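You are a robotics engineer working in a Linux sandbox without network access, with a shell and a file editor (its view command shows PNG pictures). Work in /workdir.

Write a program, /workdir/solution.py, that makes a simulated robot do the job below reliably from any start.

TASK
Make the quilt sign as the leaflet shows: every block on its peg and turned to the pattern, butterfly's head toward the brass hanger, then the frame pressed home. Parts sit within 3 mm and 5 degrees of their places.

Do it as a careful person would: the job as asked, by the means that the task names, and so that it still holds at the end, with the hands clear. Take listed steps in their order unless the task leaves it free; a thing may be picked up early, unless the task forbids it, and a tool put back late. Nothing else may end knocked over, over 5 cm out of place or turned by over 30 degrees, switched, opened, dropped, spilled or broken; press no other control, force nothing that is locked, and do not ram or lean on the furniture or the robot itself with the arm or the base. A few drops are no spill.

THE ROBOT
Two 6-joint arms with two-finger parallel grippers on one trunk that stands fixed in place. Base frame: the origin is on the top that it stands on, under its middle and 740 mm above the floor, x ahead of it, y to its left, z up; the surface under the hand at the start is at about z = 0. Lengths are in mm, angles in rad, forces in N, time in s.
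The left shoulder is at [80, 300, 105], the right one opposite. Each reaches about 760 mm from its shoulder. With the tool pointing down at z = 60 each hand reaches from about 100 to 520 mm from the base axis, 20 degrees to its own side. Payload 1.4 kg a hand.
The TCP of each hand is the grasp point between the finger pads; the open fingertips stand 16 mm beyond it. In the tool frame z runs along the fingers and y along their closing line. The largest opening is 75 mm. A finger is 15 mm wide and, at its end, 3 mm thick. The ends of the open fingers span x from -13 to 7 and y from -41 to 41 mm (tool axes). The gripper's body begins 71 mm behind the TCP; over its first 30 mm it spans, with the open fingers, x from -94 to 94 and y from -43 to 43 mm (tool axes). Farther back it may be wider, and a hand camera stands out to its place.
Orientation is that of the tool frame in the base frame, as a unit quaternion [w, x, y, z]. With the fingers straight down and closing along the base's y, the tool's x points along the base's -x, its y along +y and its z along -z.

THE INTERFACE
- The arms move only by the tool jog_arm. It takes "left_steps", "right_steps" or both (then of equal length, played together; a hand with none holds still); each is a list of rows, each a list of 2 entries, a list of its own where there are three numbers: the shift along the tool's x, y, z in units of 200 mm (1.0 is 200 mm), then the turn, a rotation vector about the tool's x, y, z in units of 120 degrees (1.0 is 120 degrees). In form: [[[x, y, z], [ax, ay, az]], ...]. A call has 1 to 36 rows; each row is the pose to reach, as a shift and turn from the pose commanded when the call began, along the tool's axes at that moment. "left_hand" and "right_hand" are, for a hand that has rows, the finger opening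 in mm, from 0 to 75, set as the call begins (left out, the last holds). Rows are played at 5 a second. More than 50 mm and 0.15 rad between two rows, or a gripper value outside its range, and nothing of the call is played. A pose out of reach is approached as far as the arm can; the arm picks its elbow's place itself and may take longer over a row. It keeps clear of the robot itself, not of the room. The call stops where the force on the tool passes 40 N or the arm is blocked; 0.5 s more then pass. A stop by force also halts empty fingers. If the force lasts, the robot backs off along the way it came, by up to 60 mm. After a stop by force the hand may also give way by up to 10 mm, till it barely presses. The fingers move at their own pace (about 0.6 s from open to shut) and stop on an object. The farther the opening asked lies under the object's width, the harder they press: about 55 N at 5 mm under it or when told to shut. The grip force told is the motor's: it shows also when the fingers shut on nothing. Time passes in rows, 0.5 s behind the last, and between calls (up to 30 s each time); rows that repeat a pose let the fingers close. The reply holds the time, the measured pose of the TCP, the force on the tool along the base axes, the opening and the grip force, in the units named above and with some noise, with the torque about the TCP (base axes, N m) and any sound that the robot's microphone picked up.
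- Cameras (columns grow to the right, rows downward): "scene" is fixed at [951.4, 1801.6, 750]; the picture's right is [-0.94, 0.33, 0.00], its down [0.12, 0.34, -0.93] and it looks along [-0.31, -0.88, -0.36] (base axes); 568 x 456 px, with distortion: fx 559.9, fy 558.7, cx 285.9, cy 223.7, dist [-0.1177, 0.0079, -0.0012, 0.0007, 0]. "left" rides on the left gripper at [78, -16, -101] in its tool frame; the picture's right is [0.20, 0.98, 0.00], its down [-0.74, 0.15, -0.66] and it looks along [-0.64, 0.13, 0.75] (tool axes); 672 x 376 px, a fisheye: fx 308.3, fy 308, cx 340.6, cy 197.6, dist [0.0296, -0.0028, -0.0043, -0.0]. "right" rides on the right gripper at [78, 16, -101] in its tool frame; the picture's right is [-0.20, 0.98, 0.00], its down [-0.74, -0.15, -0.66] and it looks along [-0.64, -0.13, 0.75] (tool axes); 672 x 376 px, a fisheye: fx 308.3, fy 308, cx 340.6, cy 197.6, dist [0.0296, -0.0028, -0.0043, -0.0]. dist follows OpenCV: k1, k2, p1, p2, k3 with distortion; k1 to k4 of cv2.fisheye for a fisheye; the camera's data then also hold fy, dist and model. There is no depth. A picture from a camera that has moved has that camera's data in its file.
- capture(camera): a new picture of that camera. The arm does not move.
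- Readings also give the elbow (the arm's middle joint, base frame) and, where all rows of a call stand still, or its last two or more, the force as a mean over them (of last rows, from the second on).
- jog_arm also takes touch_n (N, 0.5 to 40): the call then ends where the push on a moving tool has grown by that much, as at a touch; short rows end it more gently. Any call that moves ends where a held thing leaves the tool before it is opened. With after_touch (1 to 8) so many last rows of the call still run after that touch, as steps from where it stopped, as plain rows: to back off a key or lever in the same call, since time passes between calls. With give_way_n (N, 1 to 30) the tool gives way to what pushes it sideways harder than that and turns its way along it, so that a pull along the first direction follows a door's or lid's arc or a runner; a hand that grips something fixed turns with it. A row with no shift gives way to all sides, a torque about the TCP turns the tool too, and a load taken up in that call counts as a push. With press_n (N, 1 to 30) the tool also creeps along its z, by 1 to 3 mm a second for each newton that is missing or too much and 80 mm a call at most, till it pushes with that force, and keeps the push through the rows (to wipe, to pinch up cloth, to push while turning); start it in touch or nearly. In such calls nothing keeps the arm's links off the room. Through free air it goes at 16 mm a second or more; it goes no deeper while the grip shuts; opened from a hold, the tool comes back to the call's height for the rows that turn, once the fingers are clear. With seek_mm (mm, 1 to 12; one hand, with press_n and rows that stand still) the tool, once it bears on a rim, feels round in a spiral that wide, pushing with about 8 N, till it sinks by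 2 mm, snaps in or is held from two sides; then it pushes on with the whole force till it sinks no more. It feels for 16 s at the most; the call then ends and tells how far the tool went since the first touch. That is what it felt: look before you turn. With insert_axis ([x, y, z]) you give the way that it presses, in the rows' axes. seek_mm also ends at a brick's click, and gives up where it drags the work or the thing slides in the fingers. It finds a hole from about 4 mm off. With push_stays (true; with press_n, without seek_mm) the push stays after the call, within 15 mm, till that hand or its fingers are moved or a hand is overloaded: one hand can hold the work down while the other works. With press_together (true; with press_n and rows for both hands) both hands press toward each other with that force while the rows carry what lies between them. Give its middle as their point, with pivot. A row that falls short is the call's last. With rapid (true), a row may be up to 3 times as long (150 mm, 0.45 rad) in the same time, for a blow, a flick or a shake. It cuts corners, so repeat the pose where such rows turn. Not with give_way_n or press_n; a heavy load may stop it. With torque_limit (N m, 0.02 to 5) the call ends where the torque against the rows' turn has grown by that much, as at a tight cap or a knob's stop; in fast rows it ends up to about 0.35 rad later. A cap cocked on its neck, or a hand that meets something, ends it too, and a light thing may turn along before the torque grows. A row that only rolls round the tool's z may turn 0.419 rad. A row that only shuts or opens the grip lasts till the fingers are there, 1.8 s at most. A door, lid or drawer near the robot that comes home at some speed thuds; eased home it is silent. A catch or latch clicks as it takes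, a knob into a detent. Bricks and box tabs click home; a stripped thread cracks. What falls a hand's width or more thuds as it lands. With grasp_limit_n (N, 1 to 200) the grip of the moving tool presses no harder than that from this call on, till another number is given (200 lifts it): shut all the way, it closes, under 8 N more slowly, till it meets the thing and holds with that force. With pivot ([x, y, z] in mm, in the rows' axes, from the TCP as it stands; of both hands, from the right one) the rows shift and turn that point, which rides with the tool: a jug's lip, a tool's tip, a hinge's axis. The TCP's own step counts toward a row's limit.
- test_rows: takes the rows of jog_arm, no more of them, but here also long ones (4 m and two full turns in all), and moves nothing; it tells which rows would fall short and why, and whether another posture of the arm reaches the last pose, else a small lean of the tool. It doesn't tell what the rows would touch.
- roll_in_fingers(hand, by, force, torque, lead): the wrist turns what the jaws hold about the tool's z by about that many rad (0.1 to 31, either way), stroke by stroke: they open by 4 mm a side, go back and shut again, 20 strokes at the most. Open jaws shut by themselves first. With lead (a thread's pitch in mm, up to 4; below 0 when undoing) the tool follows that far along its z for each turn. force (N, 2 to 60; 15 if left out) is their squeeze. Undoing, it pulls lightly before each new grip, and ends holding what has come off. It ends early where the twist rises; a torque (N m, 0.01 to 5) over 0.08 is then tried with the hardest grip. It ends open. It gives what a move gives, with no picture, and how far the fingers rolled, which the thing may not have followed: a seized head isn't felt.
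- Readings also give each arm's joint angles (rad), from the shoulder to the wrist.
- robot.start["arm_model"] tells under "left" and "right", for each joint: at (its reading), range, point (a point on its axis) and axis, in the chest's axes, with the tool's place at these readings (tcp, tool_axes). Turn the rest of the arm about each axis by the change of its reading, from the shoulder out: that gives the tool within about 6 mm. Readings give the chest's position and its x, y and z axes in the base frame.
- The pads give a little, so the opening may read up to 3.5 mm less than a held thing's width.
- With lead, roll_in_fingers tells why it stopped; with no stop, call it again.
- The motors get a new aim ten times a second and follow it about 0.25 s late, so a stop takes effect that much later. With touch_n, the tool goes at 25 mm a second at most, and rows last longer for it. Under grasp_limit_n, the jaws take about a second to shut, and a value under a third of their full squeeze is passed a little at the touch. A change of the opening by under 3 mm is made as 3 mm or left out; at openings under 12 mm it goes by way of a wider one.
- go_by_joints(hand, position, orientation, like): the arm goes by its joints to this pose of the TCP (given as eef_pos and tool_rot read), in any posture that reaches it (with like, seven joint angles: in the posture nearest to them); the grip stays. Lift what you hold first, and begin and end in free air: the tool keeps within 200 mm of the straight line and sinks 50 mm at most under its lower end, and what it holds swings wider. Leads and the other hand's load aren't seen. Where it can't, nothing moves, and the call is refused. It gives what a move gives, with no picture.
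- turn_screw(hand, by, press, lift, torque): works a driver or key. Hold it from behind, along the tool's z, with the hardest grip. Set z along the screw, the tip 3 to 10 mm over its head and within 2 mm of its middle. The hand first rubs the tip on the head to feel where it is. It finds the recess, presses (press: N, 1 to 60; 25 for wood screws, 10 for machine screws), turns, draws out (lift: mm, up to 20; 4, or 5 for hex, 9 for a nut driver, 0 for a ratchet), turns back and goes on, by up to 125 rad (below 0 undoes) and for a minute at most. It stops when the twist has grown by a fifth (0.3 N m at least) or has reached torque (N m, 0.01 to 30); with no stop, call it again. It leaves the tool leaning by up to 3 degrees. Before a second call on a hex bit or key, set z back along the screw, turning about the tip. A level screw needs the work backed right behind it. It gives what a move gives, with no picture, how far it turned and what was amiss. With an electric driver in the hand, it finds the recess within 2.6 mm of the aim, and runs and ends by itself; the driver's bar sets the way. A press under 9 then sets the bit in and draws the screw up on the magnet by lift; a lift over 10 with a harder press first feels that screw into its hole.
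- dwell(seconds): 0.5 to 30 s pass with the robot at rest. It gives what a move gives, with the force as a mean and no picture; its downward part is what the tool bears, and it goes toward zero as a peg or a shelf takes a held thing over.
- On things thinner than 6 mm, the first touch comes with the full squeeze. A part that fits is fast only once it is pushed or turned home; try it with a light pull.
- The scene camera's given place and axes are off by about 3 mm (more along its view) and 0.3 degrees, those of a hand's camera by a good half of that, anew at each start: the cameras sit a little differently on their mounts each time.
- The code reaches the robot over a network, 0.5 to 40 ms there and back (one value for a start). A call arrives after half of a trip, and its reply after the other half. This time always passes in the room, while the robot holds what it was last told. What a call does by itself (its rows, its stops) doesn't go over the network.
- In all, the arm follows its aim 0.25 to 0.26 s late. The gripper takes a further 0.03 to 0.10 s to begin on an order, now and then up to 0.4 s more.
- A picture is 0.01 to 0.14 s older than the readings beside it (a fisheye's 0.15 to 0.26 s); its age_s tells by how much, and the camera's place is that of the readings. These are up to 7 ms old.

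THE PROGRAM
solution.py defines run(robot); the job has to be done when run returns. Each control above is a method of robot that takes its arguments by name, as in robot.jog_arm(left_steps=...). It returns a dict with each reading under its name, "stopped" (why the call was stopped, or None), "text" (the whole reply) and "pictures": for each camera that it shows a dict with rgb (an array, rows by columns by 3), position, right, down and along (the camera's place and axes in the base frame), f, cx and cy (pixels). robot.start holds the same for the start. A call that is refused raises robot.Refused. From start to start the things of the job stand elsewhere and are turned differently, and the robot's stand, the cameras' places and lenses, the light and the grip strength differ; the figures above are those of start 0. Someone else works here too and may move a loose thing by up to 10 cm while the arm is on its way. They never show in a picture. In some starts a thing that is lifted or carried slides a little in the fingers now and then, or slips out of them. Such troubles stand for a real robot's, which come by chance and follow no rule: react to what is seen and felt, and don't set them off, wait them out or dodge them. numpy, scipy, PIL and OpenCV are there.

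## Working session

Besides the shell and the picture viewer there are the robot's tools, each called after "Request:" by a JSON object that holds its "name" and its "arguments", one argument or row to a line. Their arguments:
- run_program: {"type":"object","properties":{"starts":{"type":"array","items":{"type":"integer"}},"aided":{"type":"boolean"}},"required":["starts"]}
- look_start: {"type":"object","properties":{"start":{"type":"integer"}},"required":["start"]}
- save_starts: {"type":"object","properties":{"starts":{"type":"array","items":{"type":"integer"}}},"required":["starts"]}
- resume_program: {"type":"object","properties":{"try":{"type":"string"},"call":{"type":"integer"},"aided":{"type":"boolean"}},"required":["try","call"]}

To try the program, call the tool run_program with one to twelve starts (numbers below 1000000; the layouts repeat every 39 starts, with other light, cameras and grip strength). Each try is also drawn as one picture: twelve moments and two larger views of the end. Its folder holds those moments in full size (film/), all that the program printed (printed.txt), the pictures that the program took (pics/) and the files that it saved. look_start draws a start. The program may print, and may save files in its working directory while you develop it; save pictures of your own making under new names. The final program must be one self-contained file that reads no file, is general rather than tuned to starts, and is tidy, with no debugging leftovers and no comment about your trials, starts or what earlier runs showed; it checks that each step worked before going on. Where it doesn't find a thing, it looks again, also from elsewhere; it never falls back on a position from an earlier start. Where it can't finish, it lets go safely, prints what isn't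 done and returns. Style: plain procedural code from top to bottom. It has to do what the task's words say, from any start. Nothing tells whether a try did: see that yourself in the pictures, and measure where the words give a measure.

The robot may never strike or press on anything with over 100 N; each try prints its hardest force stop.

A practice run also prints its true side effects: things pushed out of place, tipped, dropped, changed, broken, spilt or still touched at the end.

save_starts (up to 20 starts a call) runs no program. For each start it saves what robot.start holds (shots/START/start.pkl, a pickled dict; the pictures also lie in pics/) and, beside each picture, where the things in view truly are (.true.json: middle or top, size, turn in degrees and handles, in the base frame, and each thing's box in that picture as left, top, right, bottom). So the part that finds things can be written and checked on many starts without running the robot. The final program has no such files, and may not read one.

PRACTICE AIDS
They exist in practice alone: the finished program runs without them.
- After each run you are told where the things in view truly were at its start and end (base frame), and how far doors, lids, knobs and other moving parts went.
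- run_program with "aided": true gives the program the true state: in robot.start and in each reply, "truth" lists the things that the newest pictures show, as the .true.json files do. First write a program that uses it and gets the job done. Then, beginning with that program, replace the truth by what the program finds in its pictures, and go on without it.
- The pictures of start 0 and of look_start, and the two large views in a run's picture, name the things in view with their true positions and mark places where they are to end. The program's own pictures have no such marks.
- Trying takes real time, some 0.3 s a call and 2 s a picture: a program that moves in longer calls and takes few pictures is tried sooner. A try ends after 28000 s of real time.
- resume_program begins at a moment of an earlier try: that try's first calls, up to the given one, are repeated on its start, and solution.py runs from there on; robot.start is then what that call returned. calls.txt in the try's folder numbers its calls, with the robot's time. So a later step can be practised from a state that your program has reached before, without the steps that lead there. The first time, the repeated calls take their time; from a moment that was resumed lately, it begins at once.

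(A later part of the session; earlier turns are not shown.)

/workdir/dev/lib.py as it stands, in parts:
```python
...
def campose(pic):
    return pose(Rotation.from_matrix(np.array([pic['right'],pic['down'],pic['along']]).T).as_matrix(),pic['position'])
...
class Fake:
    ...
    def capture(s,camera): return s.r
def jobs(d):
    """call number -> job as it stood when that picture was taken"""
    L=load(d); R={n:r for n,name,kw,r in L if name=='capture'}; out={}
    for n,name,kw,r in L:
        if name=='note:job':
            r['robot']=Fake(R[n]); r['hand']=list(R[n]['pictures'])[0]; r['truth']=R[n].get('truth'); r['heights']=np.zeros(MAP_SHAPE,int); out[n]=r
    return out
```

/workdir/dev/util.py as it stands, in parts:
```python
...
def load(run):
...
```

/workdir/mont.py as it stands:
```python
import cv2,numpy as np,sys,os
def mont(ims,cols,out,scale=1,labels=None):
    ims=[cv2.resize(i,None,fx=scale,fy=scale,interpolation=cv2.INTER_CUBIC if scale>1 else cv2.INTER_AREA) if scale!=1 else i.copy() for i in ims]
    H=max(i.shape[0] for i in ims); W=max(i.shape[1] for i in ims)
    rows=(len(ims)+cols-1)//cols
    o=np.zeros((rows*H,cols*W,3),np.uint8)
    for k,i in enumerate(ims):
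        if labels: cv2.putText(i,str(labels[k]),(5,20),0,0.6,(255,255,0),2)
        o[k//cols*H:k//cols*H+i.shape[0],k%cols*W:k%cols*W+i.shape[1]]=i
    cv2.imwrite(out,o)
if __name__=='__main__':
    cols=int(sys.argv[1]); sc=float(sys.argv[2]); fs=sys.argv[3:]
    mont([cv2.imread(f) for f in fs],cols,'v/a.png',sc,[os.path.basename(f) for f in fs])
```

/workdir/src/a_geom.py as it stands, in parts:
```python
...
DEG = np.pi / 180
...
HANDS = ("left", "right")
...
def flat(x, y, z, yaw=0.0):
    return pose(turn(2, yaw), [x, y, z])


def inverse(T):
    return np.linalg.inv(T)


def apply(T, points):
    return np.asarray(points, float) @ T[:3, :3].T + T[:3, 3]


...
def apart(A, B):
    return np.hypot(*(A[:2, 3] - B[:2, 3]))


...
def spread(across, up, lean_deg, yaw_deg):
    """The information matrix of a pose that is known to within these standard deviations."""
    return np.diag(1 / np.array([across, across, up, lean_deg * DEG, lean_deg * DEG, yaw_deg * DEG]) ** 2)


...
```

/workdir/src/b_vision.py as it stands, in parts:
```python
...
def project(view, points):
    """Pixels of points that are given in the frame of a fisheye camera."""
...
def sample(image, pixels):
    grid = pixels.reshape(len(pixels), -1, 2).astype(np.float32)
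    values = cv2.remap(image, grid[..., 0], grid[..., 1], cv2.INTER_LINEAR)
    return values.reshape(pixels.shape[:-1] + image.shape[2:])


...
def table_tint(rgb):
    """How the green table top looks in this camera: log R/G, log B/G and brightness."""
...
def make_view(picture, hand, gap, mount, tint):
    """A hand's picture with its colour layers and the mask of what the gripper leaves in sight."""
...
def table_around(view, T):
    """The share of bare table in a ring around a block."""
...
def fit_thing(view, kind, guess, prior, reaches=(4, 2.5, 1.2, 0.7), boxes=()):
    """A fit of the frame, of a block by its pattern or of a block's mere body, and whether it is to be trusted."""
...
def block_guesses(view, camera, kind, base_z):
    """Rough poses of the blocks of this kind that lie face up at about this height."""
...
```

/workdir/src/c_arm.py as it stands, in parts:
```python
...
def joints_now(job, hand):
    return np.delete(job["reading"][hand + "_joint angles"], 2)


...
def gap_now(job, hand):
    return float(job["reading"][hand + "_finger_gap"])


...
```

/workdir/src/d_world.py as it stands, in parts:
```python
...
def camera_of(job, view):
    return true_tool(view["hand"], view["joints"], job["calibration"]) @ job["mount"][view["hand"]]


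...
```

View /tmp/s1.png

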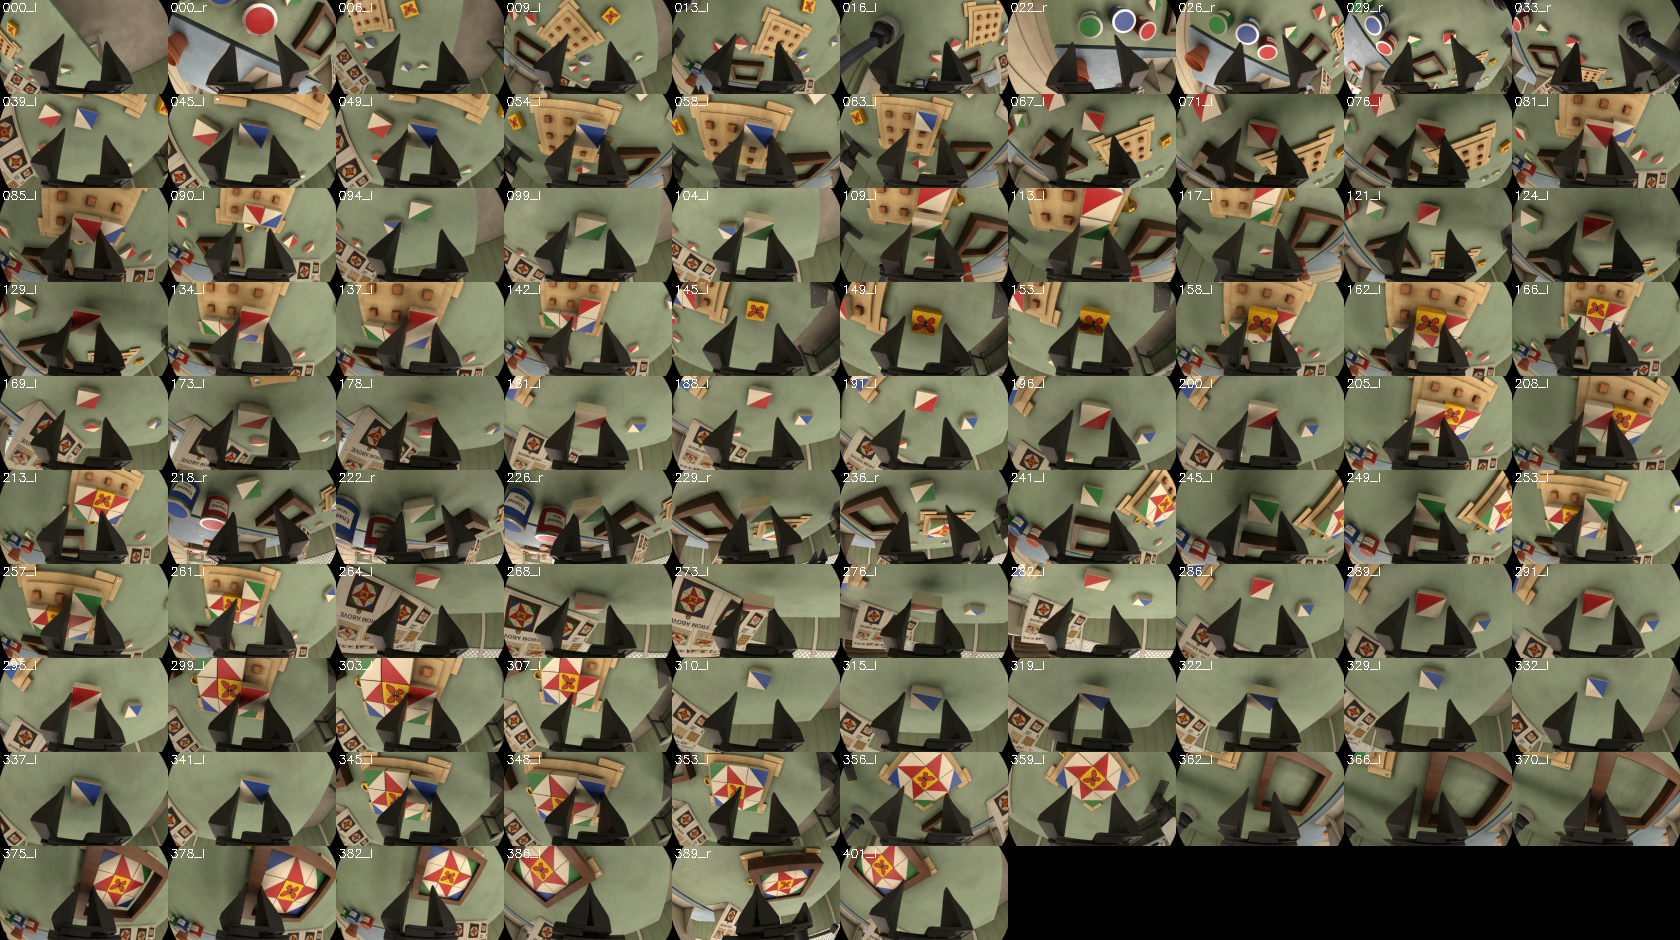

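View /tmp/s2.png

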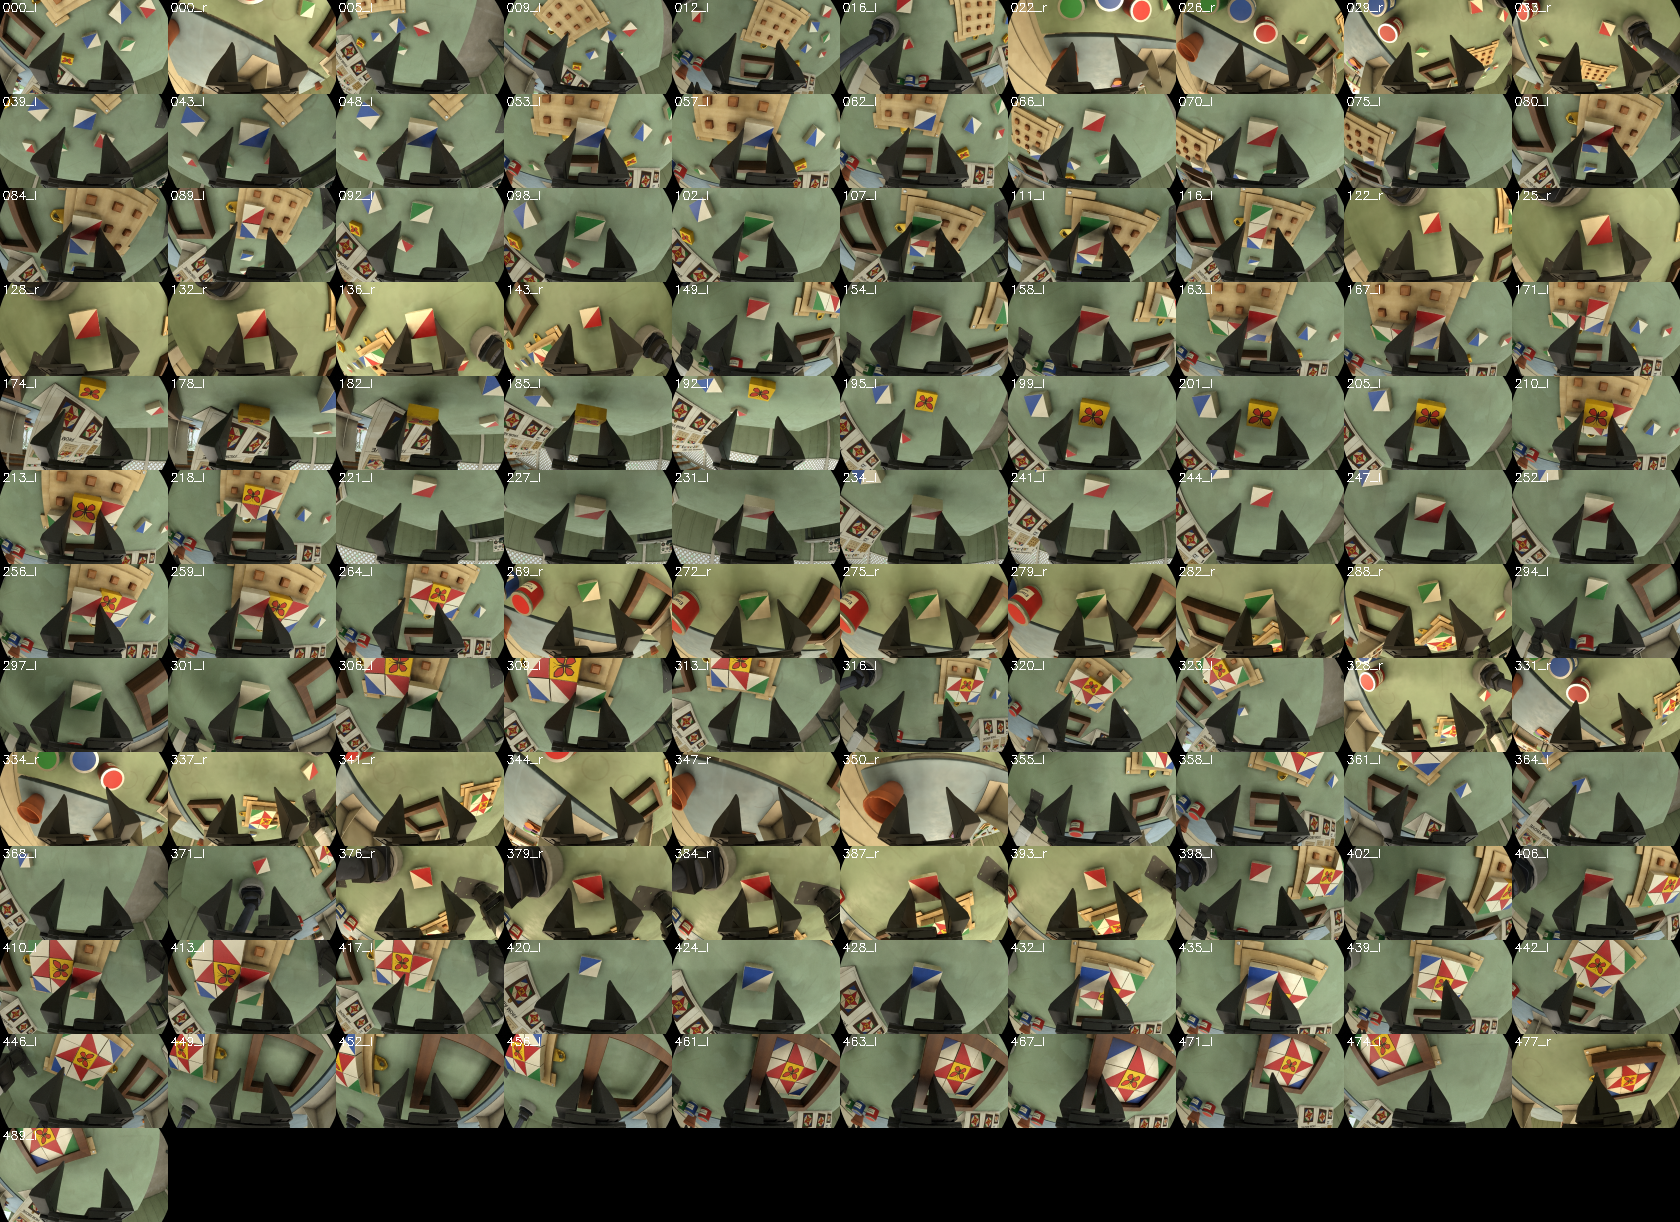

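```bash
cd /workdir && cp solution.py final_v29.py && cp -r src src_v29 && cat dev/logwrap.py dev/debug.py build.sh; ls dev; ./build.sh dev/logwrap.py dev/debug.py; cat runs/035_start30136/pics/328_right.json | head -c 900
```

```text
import pickle as _pk, time as _tm
class _Log:
    def __init__(self, robot):
        self._r = robot; self.start = robot.start; self.Refused = robot.Refused; self._n = 0
        self._f = open('log.pkl', 'wb'); self._put('start', {}, robot.start)
    def _put(self, name, kw, r):
        _pk.dump((self._n, name, kw, r), self._f); self._f.flush(); self._n += 1
    def note(self, name, data):
        _pk.dump((self._n - 1, 'note:' + name, {}, data), self._f); self._f.flush()
    def __getattr__(self, name):
        fn = getattr(self._r, name)
        def call(**kw):
            r = fn(**kw); self._put(name, kw, r); return r
        return call

np.set_printoptions(precision=1,suppress=True,linewidth=250)
_ROBOT=[]
_F=open('notes.txt','w')
def note(*a):
    import re
    print(_ROBOT[0]._n-1 if _ROBOT else '',re.sub(r'np\.float\d+|array|(?<=[ \[]) +','',' '.join(str(x) for x in a)),file=_F,flush=True)
def mmdeg(T):
    e=to_step(T); return np.r_[e[:3],np.degrees(e[3:])]
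def report(job,h,tag,T):
    r=job['reading']; N=tool_now(job,h)
    note(tag,h[0],'t',r['clock'],'tip',apply(N,TIP),'err',apply(N,TIP)-apply(T,TIP),round(np.degrees(np.linalg.norm(to_step(inverse(T)@N)[3:])),1),'F',r[h+'_ft_force'],'gap',r[h+'_finger_gap'],('STOP '+r['stopped']) if r['stopped'] else '',[l[:170] for l in r['text'].split('\n') if l and not l.startswith(('clock','left_','right_','chest','right joints','left joints'))] or '')
def dump(job,name):
    _pk.dump({k:v for k,v in job.items() if k!='robot'},open(name+'.pkl','wb'))
    note('DUMP',name,[(t['kind'],t['pose'][:2,3]) for t in job['loose']])
def snap(job):
    d={k:v for k,v in job.items() if k not in ('robot','heights','reading')}
    d['reading']={k:v for k,v in job['reading'].items() if k not in ('pictures','truth')}
    _ROBOT[0].note('job',d)
#!/bin/bash
# usage: build.sh extra files... ; concatenates src and the extras into solution.py
cd /workdir; cat src/*.py "$@" > solution.py; python3 -m py_compile solution.py && rm -rf __pycache__
base0.py
bf.pkl
cal1.pkl
cal1.py
cal2.py
cal3.py
cal4.py
cal5.py
cal6.py
cam.py
chroma.py
ck.pkl
ck2.npy
collect.py
debug.py
dig.py
e1.py
e2.py
e3.py
fault.py
fing.py
fing2.py
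kin0.py
lay.py
lib.py
logwrap.py
measure.py
measure33.py
ok.py
old_fit_board.py
p1.py
q1.py
q3.py
q4.py
q5.py
q6.py
q7.py
q8.py
replay.py
sag.py
sag2.py
sag3.py
self.pkl
self_x.npy
sheet.py
t_all.py
t_arm.py
t_arm2.py
t_arm3.py
t_bb.py
t_bd.py
t_bf.py
t_blocks.py
t_ck.py
t_ck2.py
t_col.py
t_col2.py
t_dr.py
t_ex.py
t_f2.py
t_f3.py
t_f4.py
t_face.py
t_fly.py
t_fm.py
t_fr.py
t_fr2.py
t_fr3.py
t_fr4.py
t_fr5.py
t_frc.py
t_g2.py
t_g3.py
t_gain.py
t_gr.py
t_inv.py
t_low.py
t_pg.py
t_plan.py
t_press.py
t_rt.py
t_self.py
t_self2.py
t_self3.py
t_tp.py
t_wl.py
t_wl2.py
util.py
x0.py
x1.py
x2.py
x3.py
x4.py
x5.py
x6.py
{"position": [121.1, -184.9, 271.8], "right": [-0.7488, 0.6627, 0.0114], "down": [0.5085, 0.5633, 0.6513], "along": [0.4251, 0.4935, -0.7588], "f": 308.3, "cx": 340.6, "cy": 197.6, "fy": 308.0, "dist": [0.0296, -0.0028, -0.0043, -0.0], "model": "fisheye", "age_s": 0.237}
```

Request:
{"name": "run_program", "arguments": {
  "starts": [30466,30136]
}}

```text
start 30466: the program ran to its end; ended at 727 s after 364 calls; force stops 0; side effects: none; picture: runs/036_start30466/film.png
truly, at the start (base frame, mm): blue quilt block middle [492.0, 293.0, 10.0], turned 136.0 degrees; red quilt block middle [565.0, 235.0, 10.0], turned 17.0 degrees; green quilt block middle [434.0, 588.0, 10.0], turned 4.0 degrees; red quilt block middle [255.0, -53.0, 10.0], turned -149.0 degrees; butterfly block middle [252.0, 354.0, 10.0], turned -30.0 degrees; red quilt block middle [287.0, 51.0, 10.0], turned 98.0 degrees; green quilt block middle [335.0, -175.0, 10.0], turned 6.0 degrees; red quilt block middle [676.0, 316.0, 10.0], turned -179.0 degrees; blue quilt block middle [505.0, 526.0, 10.0], turned 107.0 degrees; quilt sign frame middle [481.0, -43.0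, 17.0], turned 146.0 degrees; red enamel paint can middle [375.0, -276.0, 37.0], turned -136.0 degrees; blue enamel paint can middle [293.0, -329.0, 37.0], turned -148.0 degrees; green enamel paint can middle [244.0, -414.0, 37.0], turned -119.0 degrees; clay pot middle [368.0, -622.0, 55.0], turned 45.0 degrees; daisy spinner leaflet middle [814.0, -248.0, 133.0], turned 45.0 degrees
truly, at the end (base frame, mm): blue quilt block middle [426.0, 209.0, 27.0], turned -44.0 degrees; red quilt block middle [322.0, 174.0, 27.0], turned -45.0 degrees; green quilt block middle [357.0, 139.0, 27.0], turned -136.0 degrees; red quilt block middle [391.0, 243.0, 27.0], turned 135.0 degrees; butterfly block middle [357.0, 209.0, 27.0], turned -136.0 degrees; red quilt block middle [392.0, 174.0, 27.0], turned 45.0 degrees; green quilt block middle [357.0, 277.0, 27.0], turned 46.0 degrees; red quilt block middle [322.0, 243.0, 27.0], turned -135.0 degrees; blue quilt block middle [288.0, 208.0, 27.0], turned 135.0 degrees; quilt sign frame middle [357.0, 209.0, 30.0], turned -135.0 degrees; green enamel paint can middle [244.0, -414.0, 37.0], turned -119.0 degrees; blue enamel paint can middle [293.0, -329.0, 37.0], turned -148.0 degrees; red enamel paint can middle [375.0, -276.0, 37.0], turned -136.0 degrees; clay pot middle [368.0, -622.0, 55.0], turned 45.0 degrees; quilt sign board middle [368.0, 197.0, 14.0], turned -135.0 degrees
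The quilt sign is made.

start 30136: the program ran to its end; ended at 829 s after 435 calls; force stops 0; side effects: none; picture: runs/036_start30136/film.png
truly, at the start (base frame, mm): blue quilt block middle [341.0, 370.0, 10.0], turned 75.0 degrees; red quilt block middle [288.0, 443.0, 10.0], turned -22.0 degrees; green quilt block middle [431.0, 453.0, 10.0], turned -165.0 degrees; red quilt block middle [39.0, 100.0, 10.0], turned 106.0 degrees; butterfly block middle [572.0, 263.0, 10.0], turned -90.0 degrees; red quilt block middle [103.0, -44.0, 10.0], turned -44.0 degrees; green quilt block middle [380.0, -128.0, 10.0], turned 167.0 degrees; red quilt block middle [561.0, 454.0, 10.0], turned 76.0 degrees; blue quilt block middle [453.0, 327.0, 10.0], turned -143.0 degrees; quilt sign frame middle [499.0, 37.0, 17.0], turned -125.0 degrees; red enamel paint can middle [304.0, -276.0, 37.0], turned -136.0 degrees; quilt sign board middle [298.0, 197.0, 14.0], turned -135.0 degrees; blue enamel paint can middle [223.0, -329.0, 37.0], turned -148.0 degrees; green enamel paint can middle [173.0, -414.0, 37.0], turned -119.0 degrees; clay pot middle [297.0, -622.0, 55.0], turned 45.0 degrees; daisy spinner leaflet middle [743.0, -248.0, 133.0], turned 45.0 degrees
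truly, at the end (base frame, mm): blue quilt block middle [355.0, 209.0, 27.0], turned -45.0 degrees; red quilt block middle [321.0, 175.0, 27.0], turned 45.0 degrees; green quilt block middle [286.0, 140.0, 27.0], turned -135.0 degrees; red quilt block middle [252.0, 243.0, 27.0], turned -135.0 degrees; butterfly block middle [287.0, 209.0, 27.0], turned -135.0 degrees; red quilt block middle [321.0, 243.0, 27.0], turned 135.0 degrees; green quilt block middle [286.0, 278.0, 27.0], turned 45.0 degrees; red quilt block middle [252.0, 175.0, 27.0], turned -45.0 degrees; blue quilt block middle [217.0, 208.0, 27.0], turned 135.0 degrees; quilt sign frame middle [286.0, 209.0, 30.0], turned -45.0 degrees; blue enamel paint can middle [223.0, -329.0, 37.0], turned -148.0 degrees; red enamel paint can middle [304.0, -276.0, 37.0], turned -136.0 degrees; green enamel paint can middle [173.0, -414.0, 37.0], turned -119.0 degrees; quilt sign board middle [298.0, 198.0, 14.0], turned -135.0 degrees; clay pot middle [297.0, -622.0, 55.0], turned 45.0 degrees
The quilt sign is made.
```

```bash
cd /workdir && cp final_v29.py solution.py; tail -n 32 runs/036_start30466/notes.txt | cut -c1-230; python3 - <<'EOF'
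import pickle,numpy as np
f=open('/workdir/runs/036_start30466/log.pkl','rb'); L=[]
try:
    while True: L.append(pickle.load(f))
except EOFError: pass
big=[]
for n,name,kw,r in L:
    if name in('jog_arm','dwell'):
        for h in('left','right'):
            big.append((round(np.linalg.norm(r[h+'_ft_force']),1),n,name,h,r[h+'_ft_force'],np.round(r[h+'_eef_pos']).tolist()))
for b in sorted(big,reverse=True)[:8]: print(b)
EOF
python3 - <<'EOF'
a=[l.split() for l in open('/workdir/runs/035_start30466/calls.txt')]
b=[l.split() for l in open('/workdir/runs/036_start30466/calls.txt')]
da=[(x[0],x[3][:3],round(float(x[1])-float(y[1]),1)) for x,y in zip(a[1:],a)]
db=[(x[0],x[3][:3],round(float(x[1])-float(y[1]),1)) for x,y in zip(b[1:],b)]
print(da[-20:]);print(db[-20:])
EOF
cat dev/replay.py | head -50; cat dev/util.py | head -40
```

```text
328  way cost 9.3
330 travel l t 658.5 tip [297.7 146.6 88. ] err [-2.1 -2.9 -5.5] 1.7 F [2.2, -2.4, -0.9] gap 21.6 
334  grip 0.96 106 None True [-0. 0.1 0.1 0. -0. -0.1]
334  board left True ((0.77), np.int64(156), ([-0.7, -0.6, 1.2, -0.5, 0.1, 0.5]))
334  above frame [-1.8 2.5 38.8] [0.7 0.7 -0.7]
336  grip 0.95 104 None True [0. 0. 0. 0. -0. -0.]
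336  board left True ((0.77), np.int64(160), ([0.3, -0.5, 1. , -0.3, -0.1, 0.3]))
336  above frame [-1.1 1.3 40.5] [0.4 -0. -0.1]
339  grip 0.94 103 None True [-0. -0. 0.1 0. -0. 0. ]
339  board left True ((0.87), np.int64(140), ([-1. , 0.1, -0.5, -0.1, -0.1, 0.2]))
339  lowered frame [-0.2 2.3 8.4] [0.3 -0. -0.1]
340 fingers l t 685.0 tip [299.6 148.9 39.7] err [0. 0. 0.] 0.0 F [-0.6, 0.4, -2.2] gap 35.5 
342 rise l t 688.1 tip [299.6 149.2 102.3] err [0.1 0.3 -2.4] 0.3 F [0.4, -0.5, -2.4] gap 35.5 
343  board left True ((0.86), np.int64(157), ([-0.1, -0.1, -0.6, -0.2, 0. , 0.3]))
343 DUMP frame []
343  frame 0.85 120 [0.3 -0.7 1. -0. -0.1 -0.6]
343 PRESS 1.0 [(([356.7, 324.3, 46.7]), (0.0)), (([356.7, 93.5, 46.7]), (19.999999999999993))]
343  way cost 1.3
345 travel l t 692.5 tip [357.7 324.4 80.5] err [1. 0.1 3.8] 1.0 F [0.4, -0.6, 2.1] gap 0.0 
346  board left True ((0.84), np.int64(148), ([0.3, -0. , 0.5, -0.2, -0.1, 0.4]))
346  way cost 73.5
348 travel r t 698.5 tip [357. 92.8 80.1] err [0.2 -0.7 3.3] 0.6 F [-4.0, -3.8, -3.5] gap 0.0 
349  board right True ((0.89), np.int64(154), ([-3.1, 2.1, -0.3, -0.1, 0.1, 0.4]))
355  way cost 104.0
357 travel r t 718.5 tip [238.3 -402.3 139.9] err [5.1 -2.3 -0.1] 1.3 F [1.0, -0.1, -0.2] gap 75.0 
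359 rise l t 721.0 tip [356.2 324.8 102.2] err [-1.3 0.2 -5.9] 0.2 F [0.7, -0.4, -2.1] gap 74.4 
360  board left True ((0.85), np.int64(146), ([1.4, -1.1, 1. , -0.3, -0. , 0.2]))
360  frame 0.91 93 [-0.7 0.7 -1.5 0.6 0.2 -0.5]
360  way cost 1.4
362 travel l t 724.8 tip [203.7 445.6 139.4] err [2.3 4.2 -0.6] 0.7 F [2.3, 1.1, 1.7] gap 74.4 
362  way cost 0.1
364 travel r t 726.9 tip [237.9 -402.2 139.5] err [4.7 -2.2 -0.5] 1.2 F [0.7, 0.2, 0.7] gap 75.0 
(np.float64(9.6), 74, 'jog_arm', 'left', [-6.9, -5.9, -3.1], [426.0, 594.0, 92.0])
(np.float64(8.7), 137, 'jog_arm', 'left', [-8.3, 1.4, -2.0], [549.0, 230.0, 87.0])
(np.float64(7.9), 159, 'jog_arm', 'left', [-7.3, -1.1, -2.9], [472.0, 374.0, 91.0])
(np.float64(7.7), 160, 'dwell', 'left', [-7.7, -0.4, -0.7], [472.0, 374.0, 91.0])
(np.float64(7.6), 248, 'dwell', 'left', [-7.3, 0.6, -2.1], [472.0, 375.0, 92.0])
(np.float64(7.5), 150, 'jog_arm', 'left', [7.5, 0.7, 0.1], [467.0, 375.0, 54.0])
(np.float64(7.4), 228, 'dwell', 'left', [-7.3, -0.4, -1.3], [657.0, 313.0, 88.0])
(np.float64(7.2), 350, 'jog_arm', 'right', [-4.1, -5.6, -1.8], [350.0, 92.0, 99.0])
[('340', 'cap', 0.0), ('341', 'jog', 5.2), ('342', 'dwe', 1.0), ('343', 'cap', 0.0), ('344', 'jog', 4.3), ('345', 'jog', 3.8), ('346', 'jog', 3.5), ('347', 'jog', 1.7), ('348', 'jog', 1.7), ('349', 'jog', 1.6), ('350', 'jog', 1.5), ('351', 'jog', 4.4), ('352', 'dwe', 1.0), ('353', 'jog', 1.5), ('354', 'dwe', 1.0), ('355', 'cap', 0.1), ('356', 'jog', 2.8), ('357', 'dwe', 1.0), ('358', 'jog', 1.1), ('359', 'dwe', 1.0)]
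[('345', 'dwe', 1.1), ('346', 'cap', 0.0), ('347', 'jog', 5.0), ('348', 'dwe', 1.0), ('349', 'cap', 0.0), ('350', 'jog', 4.4), ('351', 'jog', 3.8), ('352', 'jog', 1.7), ('353', 'jog', 1.7), ('354', 'jog', 1.6), ('355', 'jog', 1.5), ('356', 'jog', 4.3), ('357', 'dwe', 1.0), ('358', 'jog', 1.5), ('359', 'dwe', 1.0), ('360', 'cap', 0.0), ('361', 'jog', 2.8), ('362', 'dwe', 1.0), ('363', 'jog', 1.1), ('364', 'dwe', 1.0)]
"""Replays the pictures of a run through the current calibration, from scratch."""
from lib import *
import lib
def replay(d,upto=10**9,verbose=False):
    J=jobs('/workdir/runs/'+d); cal=np.r_[ARM_GUESS,ARM_GUESS,0,0,0]; doubt=np.diag(np.r_[ARM_DOUBT,ARM_DOUBT,100,100,1]**2); found=False
    for n,job in J.items():
        if n>upto: break
        job.update(calibration=cal.copy(),doubt=doubt.copy(),board_found=found); job.setdefault('missing',None)
        before=dict(job,calibration=cal.copy(),doubt=doubt.copy(),held=job['held'] and dict(job['held']))
        lib.note=(lambda *a:print(n,*a)) if verbose else (lambda *a:None)
        v=take_view(job,job['hand']); cal,doubt,found=job['calibration'],job['doubt'],job['board_found']
        yield n,job,v,before
if __name__=='__main__':
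    for n,job,v,b in replay(sys.argv[1],int(sys.argv[2]),True): pass
    c=job['calibration']; print(np.degrees(c[:6]),c[6:9],np.degrees(c[9:11]),np.degrees(c[11:17]),c[17:20],np.degrees(c[20:22]),c[22:])
import pickle,numpy as np,cv2,sys
sys.path.insert(0,'/workdir')
from mont import mont
from scipy.spatial.transform import Rotation as Rot
np.set_printoptions(precision=2,suppress=True,linewidth=200)
def load(run):
    import glob
    d=glob.glob(f'/workdir/runs/{run:03d}_*')[0] if isinstance(run,int) else run
    out=[]
    with open(d+'/log.pkl','rb') as f:
        while True:
            try: out.append(pickle.load(f))
            except (EOFError,pickle.UnpicklingError): break
    return out
def shot(s): return pickle.load(open(f'/workdir/shots/{s}/start.pkl','rb'))
def pics(d,ns):
    L={n:r for n,name,kw,r in load(d) if name=='capture'}
    return [list(L[n]['pictures'].values())[0]['rgb'][...,::-1] for n in ns]
```

```bash
cd /workdir && python3 - <<'EOF'
a=[l.split() for l in open('/workdir/runs/035_start30466/calls.txt')]
b=[l.split() for l in open('/workdir/runs/036_start30466/calls.txt')]
def seg(a):
    out=[];cur=[];t=0
    for x in a:
        d=float(x[1])-t;t=float(x[1])
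        if x[3]=='capture': out.append((x[0],cur));cur=[]
        else: cur.append('d' if x[3]=='dwell' else '%.1f'%d)
    return out
A,B=seg(a),seg(b)
import difflib
key=lambda S:[' '.join('d' if c=='d' else str(round(float(c))) for c in s[1]) for s in S]
for op,i1,i2,j1,j2 in difflib.SequenceMatcher(None,key(A),key(B),autojunk=False).get_opcodes():
    if op!='equal': print([ (n,' '.join(c)) for n,c in A[i1:i2]],'<>',[(n,' '.join(c)) for n,c in B[j1:j2]])
EOF
cat dev/lib.py | head -50; grep -n 'DUMP' runs/036_start30136/notes.txt | cut -c1-400 | head -3
```

```text
[('37', '4.9 3.7 3.5')] <> [('36', '5.1 3.7')]
[('55', '5.4 d')] <> [('55', '5.7 d d')]
[('80', '4.7 3.7 3.5')] <> [('79', '4.5 3.8')]
[('116', '2.6 2.2 d')] <> [('115', '1.9 2.1 d')]
[('143', '4.6 3.9'), ('148', '1.9 1.5 d d')] <> [('143', '4.7 3.9 3.5'), ('145', '4.0'), ('149', '1.8 1.5 d')]
[('164', '4.5 3.8 3.5')] <> [('164', '4.5 3.8')]
[('208', '5.0 3.7')] <> [('209', '5.0 3.8 3.5'), ('211', '4.3')]
[('230', '4.6 3.7 3.6')] <> [('233', '4.5 4.0 3.5')]
[('251', '3.9'), ('255', '1.4 1.5 d')] <> [('256', '1.9 1.5 d')]
[('273', '4.2 3.8 3.5')] <> [('275', '4.2 3.8 3.5 3.6')]
[('287', '4.1 3.5 3.9 1.6 2.1 d')] <> [('288', '4.3 3.9 1.6 2.1 d')]
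[] <> [('297', '3.8')]
[('315', '7.4 d')] <> [('318', '7.5 d')]
[('330', '4.6 d 3.7 3.5')] <> [('334', '4.6 d 3.7 3.6 3.5'), ('336', '4.2')]
[('355', '4.3 3.8 3.5 1.7 1.7 1.6 1.5 4.4 d 1.5 d')] <> [('360', '4.4 3.8 1.7 1.7 1.6 1.5 4.3 d 1.5 d')]
import glob,sys
from util import *
for _f in sorted(glob.glob('/workdir/src/*.py')): exec(compile(open(_f).read(),_f,'exec'))
def campose(pic):
    return pose(Rotation.from_matrix(np.array([pic['right'],pic['down'],pic['along']]).T).as_matrix(),pic['position'])
def draw(view,items,k=2,mask=True):
    im=cv2.resize(view['image'].astype(np.uint8)[...,::-1],None,fx=k,fy=k,interpolation=cv2.INTER_CUBIC)
    if mask:
        c,_=cv2.findContours(cv2.resize(view['clear'].astype(np.uint8),None,fx=k,fy=k,interpolation=0),cv2.RETR_LIST,cv2.CHAIN_APPROX_NONE); cv2.drawContours(im,c,-1,(255,128,0),1)
    for it in items:
        T,model=it[:2]; e=model(inverse(T)[:3,3])
        if len(it)>2: e=unhidden(e,inverse(T)[:3,3],[(inverse(T)@B,h) for B,h in it[2]])
        if not len(e): continue
        ins,found,px,n=find_edges(view,moved_edges(T,e),0.6,mask)
        pr=project(view,apply(T,e[:,:3])); ok=found&(np.linalg.norm(pr-px,axis=1)<0.9)
        for p,a,b in zip(pr,ins,ok):
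            if a: cv2.circle(im,(int((p[0]+.5)*k),int((p[1]+.5)*k)),1,(0,255,0) if b else (255,0,255),-1)
    return im
note=report=snap=dump=lambda *a:None
def mmdeg(T):
    e=to_step(T); return np.r_[e[:3],np.degrees(e[3:])]
class Fake:
    def __init__(s,r): s.r=r
    def capture(s,camera): return s.r
def jobs(d):
    """call number -> job as it stood when that picture was taken"""
    L=load(d); R={n:r for n,name,kw,r in L if name=='capture'}; out={}
    for n,name,kw,r in L:
        if name=='note:job':
            r['robot']=Fake(R[n]); r['hand']=list(R[n]['pictures'])[0]; r['truth']=R[n].get('truth'); r['heights']=np.zeros(MAP_SHAPE,int); out[n]=r
    return out
29:28 DUMP survey [('butterfly', ([570.4, 262.6])), ('red', ([286.1, 443. ])), ('blue', ([341.6, 370. ])), ('blue', ([452.7, 327.3])), ('frame', ([496.3, 38.8])), ('red', ([102.8, -43.6])), ('red', ([559.1, 453.2])), ('green', ([431.5, 454.8]))]
425:389 DUMP blocks [('frame', ([500.8, 35.9]))]
451:414 DUMP frame []
```

```bash
cd /workdir && sed -n '110,117p;249,256p' runs/035_start30466/calls.txt | tr '\n' ';'; cat > solution.py <<'EOF'
def run(robot):
    print(robot.start.get("stopped"), robot.start["text"][:900])
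EOF
cd dev && cat > t_miss.py <<'EOF'
from lib import *
J=jobs('/workdir/runs/036_start30136')
tgt={'red':flat(39,100,0,106*DEG),'green':flat(380,-128,0,167*DEG)}
tiles=[]
for n,job in J.items():
    if n>330: break
    h=job['hand']; pic=job['robot'].capture(camera=h)['pictures'][h]
    v=make_view(pic,h,gap_now(job,h),job['mount'][h],job['tint'][h]); v.update(hand=h,joints=joints_now(job,h))
    cam=camera_of(job,v)
    for kind,T in tgt.items():
        if kind=='green' and n>30: continue
        p=apply(inverse(cam),T[:3,3]+[0,0,20]); px=project(v,p[None])
        if not (0<px[0,0]<672 and 0<px[0,1]<376 and p[2]>0) or sample(v['clear'],px)[0]<.5: continue
        gs=[g for g in block_guesses(v,cam,kind,0) if apart(g,T)<50]
        s=''
        for g in gs:
            f=fit_thing(v,kind,inverse(cam)@g,spread(10,8,3,10)); s+=' share %.2f count %d/%d face %.2f good %s need %d table %.2f'%(f['share'],f['count'],f['sight'],f['face'],f['good'],f['range']/15,table_around(v,f['pose']))
        print(n,h,kind,'range %d'%np.linalg.norm(p),px[0].round(),len(gs),s)
        x,y=px[0].round().astype(int); im=np.pad(pic['rgb'][...,::-1],((40,40),(40,40),(0,0)))[y:y+80,x:x+80]
        m=np.pad(v[kind],40)[y:y+80,x:x+80]
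        t=cv2.resize(np.vstack([im,np.dstack([m*255]*3).astype(np.uint8)]),None,fx=2,fy=2,interpolation=cv2.INTER_CUBIC); cv2.putText(t,f'{n}{h[0]}',(2,14),0,.5,(255,255,255),1); tiles.append(t)
print(job['tint'])
while len(tiles)%8: tiles.append(tiles[0]*0)
cv2.imwrite('/tmp/miss.png',np.vstack([np.hstack(tiles[i:i+8]) for i in range(0,len(tiles),8)]))
EOF
python3 t_miss.py
```

```text
110 219.2 s jog_arm;111 223.4 s jog_arm;112 223.4 s capture;113 226.0 s jog_arm;114 228.2 s jog_arm;115 229.2 s dwell;116 229.2 s capture;117 233.8 s jog_arm;249 495.3 s capture;250 499.2 s jog_arm;251 499.2 s capture;252 500.6 s jog_arm;253 502.1 s jog_arm;254 503.1 s dwell;255 503.1 s capture;256 507.4 s jog_arm;8 left green range 508 [ 36. 150.] 0 
14 left red range 263 [257.  25.] 1  share 1.00 count 40/40 face 1.00 good True need 18 table 1.00
22 right green range 344 [499. 165.] 1  share 0.94 count 69/76 face 1.00 good True need 23 table 0.00
25 right red range 409 [636.  77.] 0 
25 right green range 345 [304. 211.] 1  share 0.93 count 67/76 face 1.00 good True need 24 table 0.00
28 right green range 392 [125. 168.] 1  share 0.94 count 67/76 face 1.00 good True need 26 table 0.00
237 right red range 347 [639. 224.] 1  share 0.93 count 64/76 face 1.00 good True need 23 table 0.00
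243 right red range 357 [625. 204.] 1  share 0.94 count 64/76 face 1.00 good True need 24 table 0.00
280 right red range 383 [562. 150.] 1  share 0.95 count 59/68 face 1.00 good True need 26 table 0.02
289 right red range 286 [570.  86.] 1  share 1.00 count 65/65 face 1.00 good True need 20 table 0.00
321 left red range 262 [374.  81.] 1  share 0.94 count 57/68 face 1.00 good True need 18 table 0.99
324 left red range 185 [336. 124.] 1  share 0.98 count 53/54 face 1.00 good True need 13 table 1.00
327 left red range 131 [347. 174.] 1  share 0.98 count 53/54 face 1.00 good True need 10 table 0.81
{'left': array([ -0.09,  -0.23, 151.98], dtype=float32), 'right': array([ -0.02,  -0.18, 178.29], dtype=float32)}
```

View /tmp/miss.png

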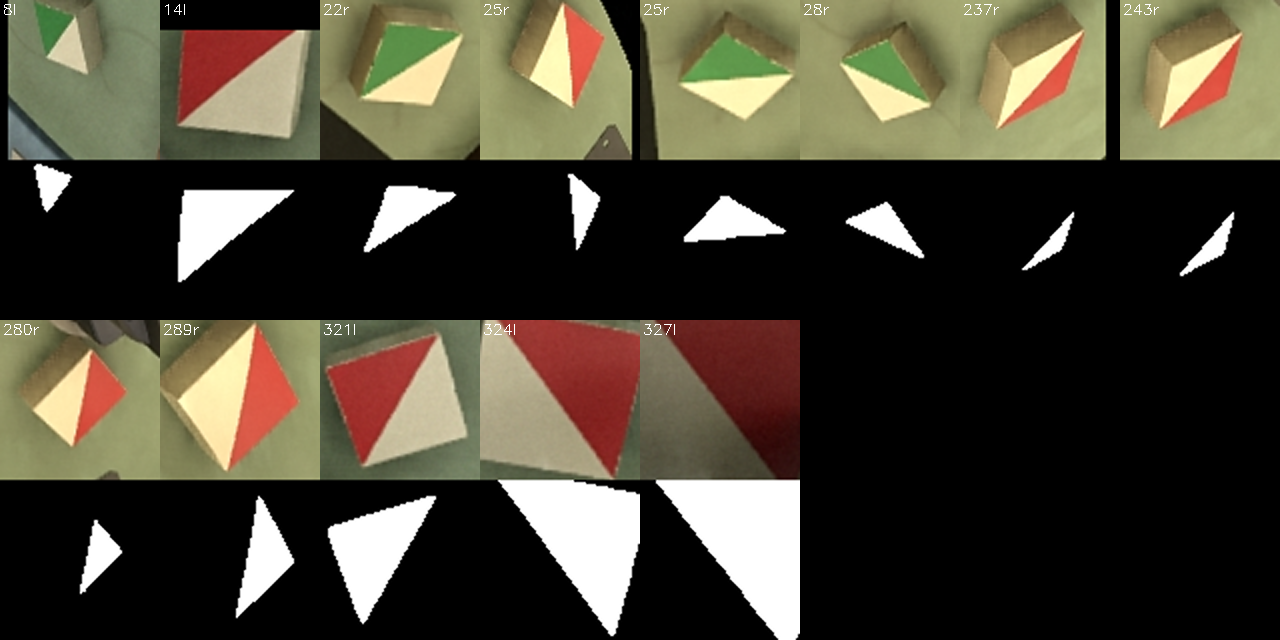

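```bash
cd /workdir/dev && cat > t_tint.py <<'EOF'
from lib import *
import json,os
def loadpic(p):
    j=json.load(open(p[:-4]+'.json')); j['rgb']=cv2.imread(p)[...,::-1].copy(); return j
def uv(rgb):
    soft=cv2.GaussianBlur(rgb.astype(np.float32),(0,0),2)+8
    return np.stack([np.log(soft[...,0]/soft[...,1]),np.log(soft[...,2]/soft[...,1]),soft[...,1]],-1)
def reference(pics):
    vals=[]
    for p in pics:
        x,y=np.meshgrid(np.arange(100,420,6.),np.arange(-220,420,6.)); P=apply(inverse(campose(p)),np.c_[x.ravel(),y.ravel(),0*x.ravel()])
        px=project(p,P); ok=(P[:,2]>0)&(abs(px[:,0]-336)<230)&(px[:,1]>3)&(px[:,1]<180)
        if ok.any(): vals.append(sample(uv(p['rgb']),px[ok]))
    V=np.vstack(vals); c=V[::10]; n=[(abs(V[:,:2]-k[:2]).max(1)<0.03).sum() for k in c]; k=c[np.argmax(n)]
    return np.median(V[abs(V[:,:2]-k[:2]).max(1)<0.05],0),max(n)/len(V)
if __name__=='__main__':
    rows=[]
    for d in sorted(glob.glob('/workdir/runs/0[23]?_start*')):
        for h in HANDS:
            fs=sorted(glob.glob(f'{d}/pics/*_{h}.png'))
            if len(fs)<5 or not fs[0].endswith(f'000_{h}.png'): continue
            t=table_tint(loadpic(fs[0])['rgb']); r,share=reference([loadpic(f) for f in fs[1:5]])
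            rows.append(np.r_[t,r,share])
            if abs(t-r)[:2].max()>0.04 or abs(t[2]/r[2]-1)>0.15: print(os.path.basename(d),h,t,r,round(share,2))
    R=np.array(rows); print(len(R)); print(R.min(0),R.max(0),np.median(R,0),R.std(0),sep='\n')
EOF
python3 t_tint.py; cd ..; python3 - <<'EOF'
import cv2,numpy as np
d='/workdir/runs/035_start30136/pics/'
cv2.imwrite('/tmp/a.png',np.hstack([cv2.imread(d+'000_right.png'),cv2.imread(d+'029_right.png')]))
EOF
```

```text
021_start34 right [ -0.11  -0.2  141.84] [ -0.12  -0.19 175.23] 0.73
021_start8 right [ -0.02  -0.27 115.71] [  0.23  -0.36 166.98] 0.4
022_start21 right [ -0.03  -0.25 127.28] [ -0.04  -0.24 158.03] 0.78
023_start65 right [ -0.05  -0.32 122.06] [  0.2   -0.41 157.81] 0.36
024_start65 right [ -0.05  -0.32 122.06] [  0.2   -0.41 157.5 ] 0.37
025_start61 right [ -0.09  -0.22 135.13] [ -0.09  -0.19 158.99] 0.4
025_start62 right [ -0.05  -0.28 132.92] [ -0.06  -0.26 157.16] 0.83
025_start65 right [ -0.05  -0.32 122.06] [  0.2   -0.41 157.44] 0.37
032_start103 right [ -0.06  -0.25 135.91] [ -0.07  -0.23 165.29] 0.81
032_start91 right [ -0.03  -0.3  137.48] [ -0.03  -0.25 172.82] 0.56
033_start115 right [ -0.09  -0.24 156.79] [ -0.09  -0.22 190.4 ] 0.37
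033_start140 right [ -0.04  -0.26 140.9 ] [ -0.04  -0.24 176.64] 0.83
033_start141 right [ -0.05  -0.24 140.09] [ -0.06  -0.23 173.61] 0.8
034_start20294 right [ -0.02  -0.28 147.2 ] [ -0.02  -0.26 174.33] 0.33
035_start30136 right [ -0.02  -0.18 178.29] [ -0.01  -0.36 174.13] 0.89
035_start30177 right [ -0.04  -0.28 138.  ] [ -0.03  -0.24 155.62] 0.65
036_start30136 right [ -0.02  -0.18 178.29] [ -0.01  -0.36 173.7 ] 0.88
164
[ -0.15  -0.32 106.61  -0.15  -0.41 111.65   0.33]
[  0.05  -0.16 258.37   0.23  -0.15 249.35   0.92]
[ -0.04  -0.24 156.16  -0.04  -0.24 167.24   0.64]
[ 0.04  0.04 23.65  0.05  0.04 21.54  0.18]
```

View /tmp/a.png

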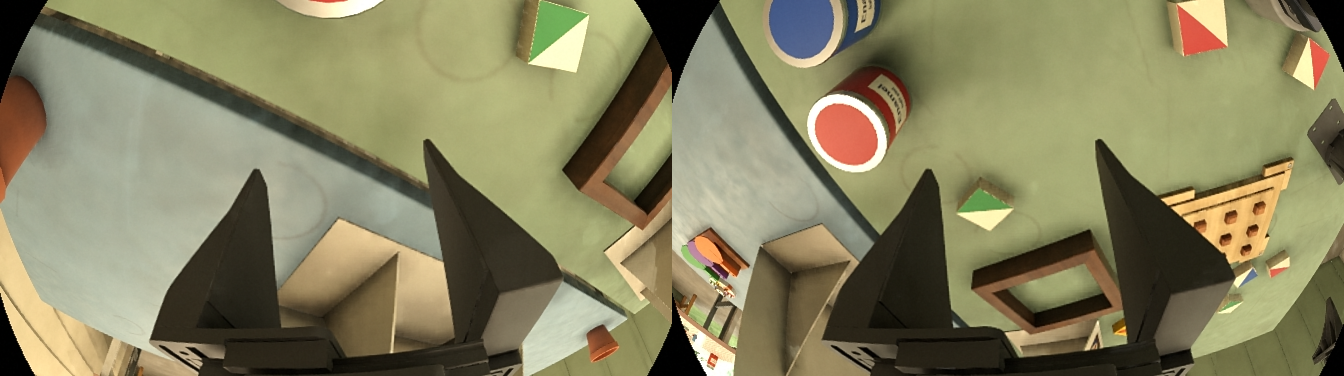

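Request:
{"name": "resume_program", "arguments": {
  "try": "035_start30466",
  "call": 113
}}

```text
start 30466: the program ran to its end; ended at 226 s after 0 calls; force stops 0; side effects: none; picture: runs/037_start30466/film.png
truly, at the start (base frame, mm): blue quilt block middle [492.0, 293.0, 10.0], turned 136.0 degrees; red quilt block middle [565.0, 235.0, 10.0], turned 17.0 degrees; green quilt block middle [434.0, 588.0, 10.0], turned 4.0 degrees; red quilt block middle [255.0, -53.0, 10.0], turned -149.0 degrees; butterfly block middle [252.0, 354.0, 10.0], turned -30.0 degrees; red quilt block middle [287.0, 51.0, 10.0], turned 98.0 degrees; green quilt block middle [335.0, -175.0, 10.0], turned 6.0 degrees; red quilt block middle [676.0, 316.0, 10.0], turned -179.0 degrees; blue quilt block middle [505.0, 526.0, 10.0], turned 107.0 degrees; quilt sign frame middle [481.0, -43.0, 17.0], turned 146.0 degrees; red enamel paint can middle [375.0, -276.0, 37.0], turned -136.0 degrees; blue enamel paint can middle [293.0, -329.0, 37.0], turned -148.0 degrees; green enamel paint can middle [244.0, -414.0, 37.0], turned -119.0 degrees; clay pot middle [368.0, -622.0, 55.0], turned 45.0 degrees; daisy spinner leaflet middle [814.0, -248.0, 133.0], turned 45.0 degrees
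truly, at the end (base frame, mm): blue quilt block middle [427.0, 209.0, 27.0], turned -45.0 degrees; red quilt block middle [565.0, 235.0, 10.0], turned 17.0 degrees; green quilt block middle [357.0, 140.0, 27.0], turned -134.0 degrees; red quilt block middle [391.0, 244.0, 27.0], turned 135.0 degrees; butterfly block middle [252.0, 354.0, 10.0], turned -30.0 degrees; red quilt block middle [392.0, 175.0, 27.0], turned 45.0 degrees; green quilt block middle [335.0, -175.0, 10.0], turned 6.0 degrees; red quilt block middle [676.0, 316.0, 10.0], turned -179.0 degrees; blue quilt block middle [505.0, 526.0, 10.0], turned 107.0 degrees; quilt sign frame middle [481.0, -43.0, 17.0], turned 146.0 degrees; quilt sign board middle [369.0, 198.0, 14.0], turned -135.0 degrees; green enamel paint can middle [244.0, -414.0, 37.0], turned -119.0 degrees; blue enamel paint can middle [293.0, -329.0, 37.0], turned -148.0 degrees; clay pot middle [368.0, -622.0, 55.0], turned 45.0 degrees; red enamel paint can middle [375.0, -276.0, 37.0], turned -136.0 degrees
None clock: 226.0
left_eef_pos: [392.0, 242.4, 49.2]
left_tool_rot: [0.014, 0.388, 0.922, 0.001]
left_ft_force: [-0.3, 0.7, -1.2]
left_mean force: [-0.53, 0.22, -0.39]
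left_wrist_torque: [-0.03, 0.01, 0.01]
left_finger_gap: 56.9
left_finger_force: 0.0
left_joint angles: [0.239, 0.394, 0.0, 1.649, 1.07, 1.569, -0.555]
left_elbow: [177.8, 271.1, 349.1]
right_eef_pos: [196.8, -442.9, 154.2]
right_tool_rot: [0.01, 0.375, 0.927, -0.008]
right_ft_force: [0.3, -0.2, -0.2]
right_mean force: [0.06, -0.22, 0.12]
right_wrist_torque: [0.04, 0.02, -0.02]
right_finger_gap: 75.0
right_finger_force: 0.0
right_joint angles: [-0.796, -0.133, 0.0, 1.829, 1.421, 1.578, -0.026]
right_elbow: [50.0, -288.9, 367.0]
left joints allow a turn about the tool's z of: [1.396, -2.793]
chest position: [-0.2, -0.1, 105.1]
chest axes: [[1.0, 0.0, 0.0], [0.0, 1.0, 0.0], [0.0, 0.0, 1.0]]
```

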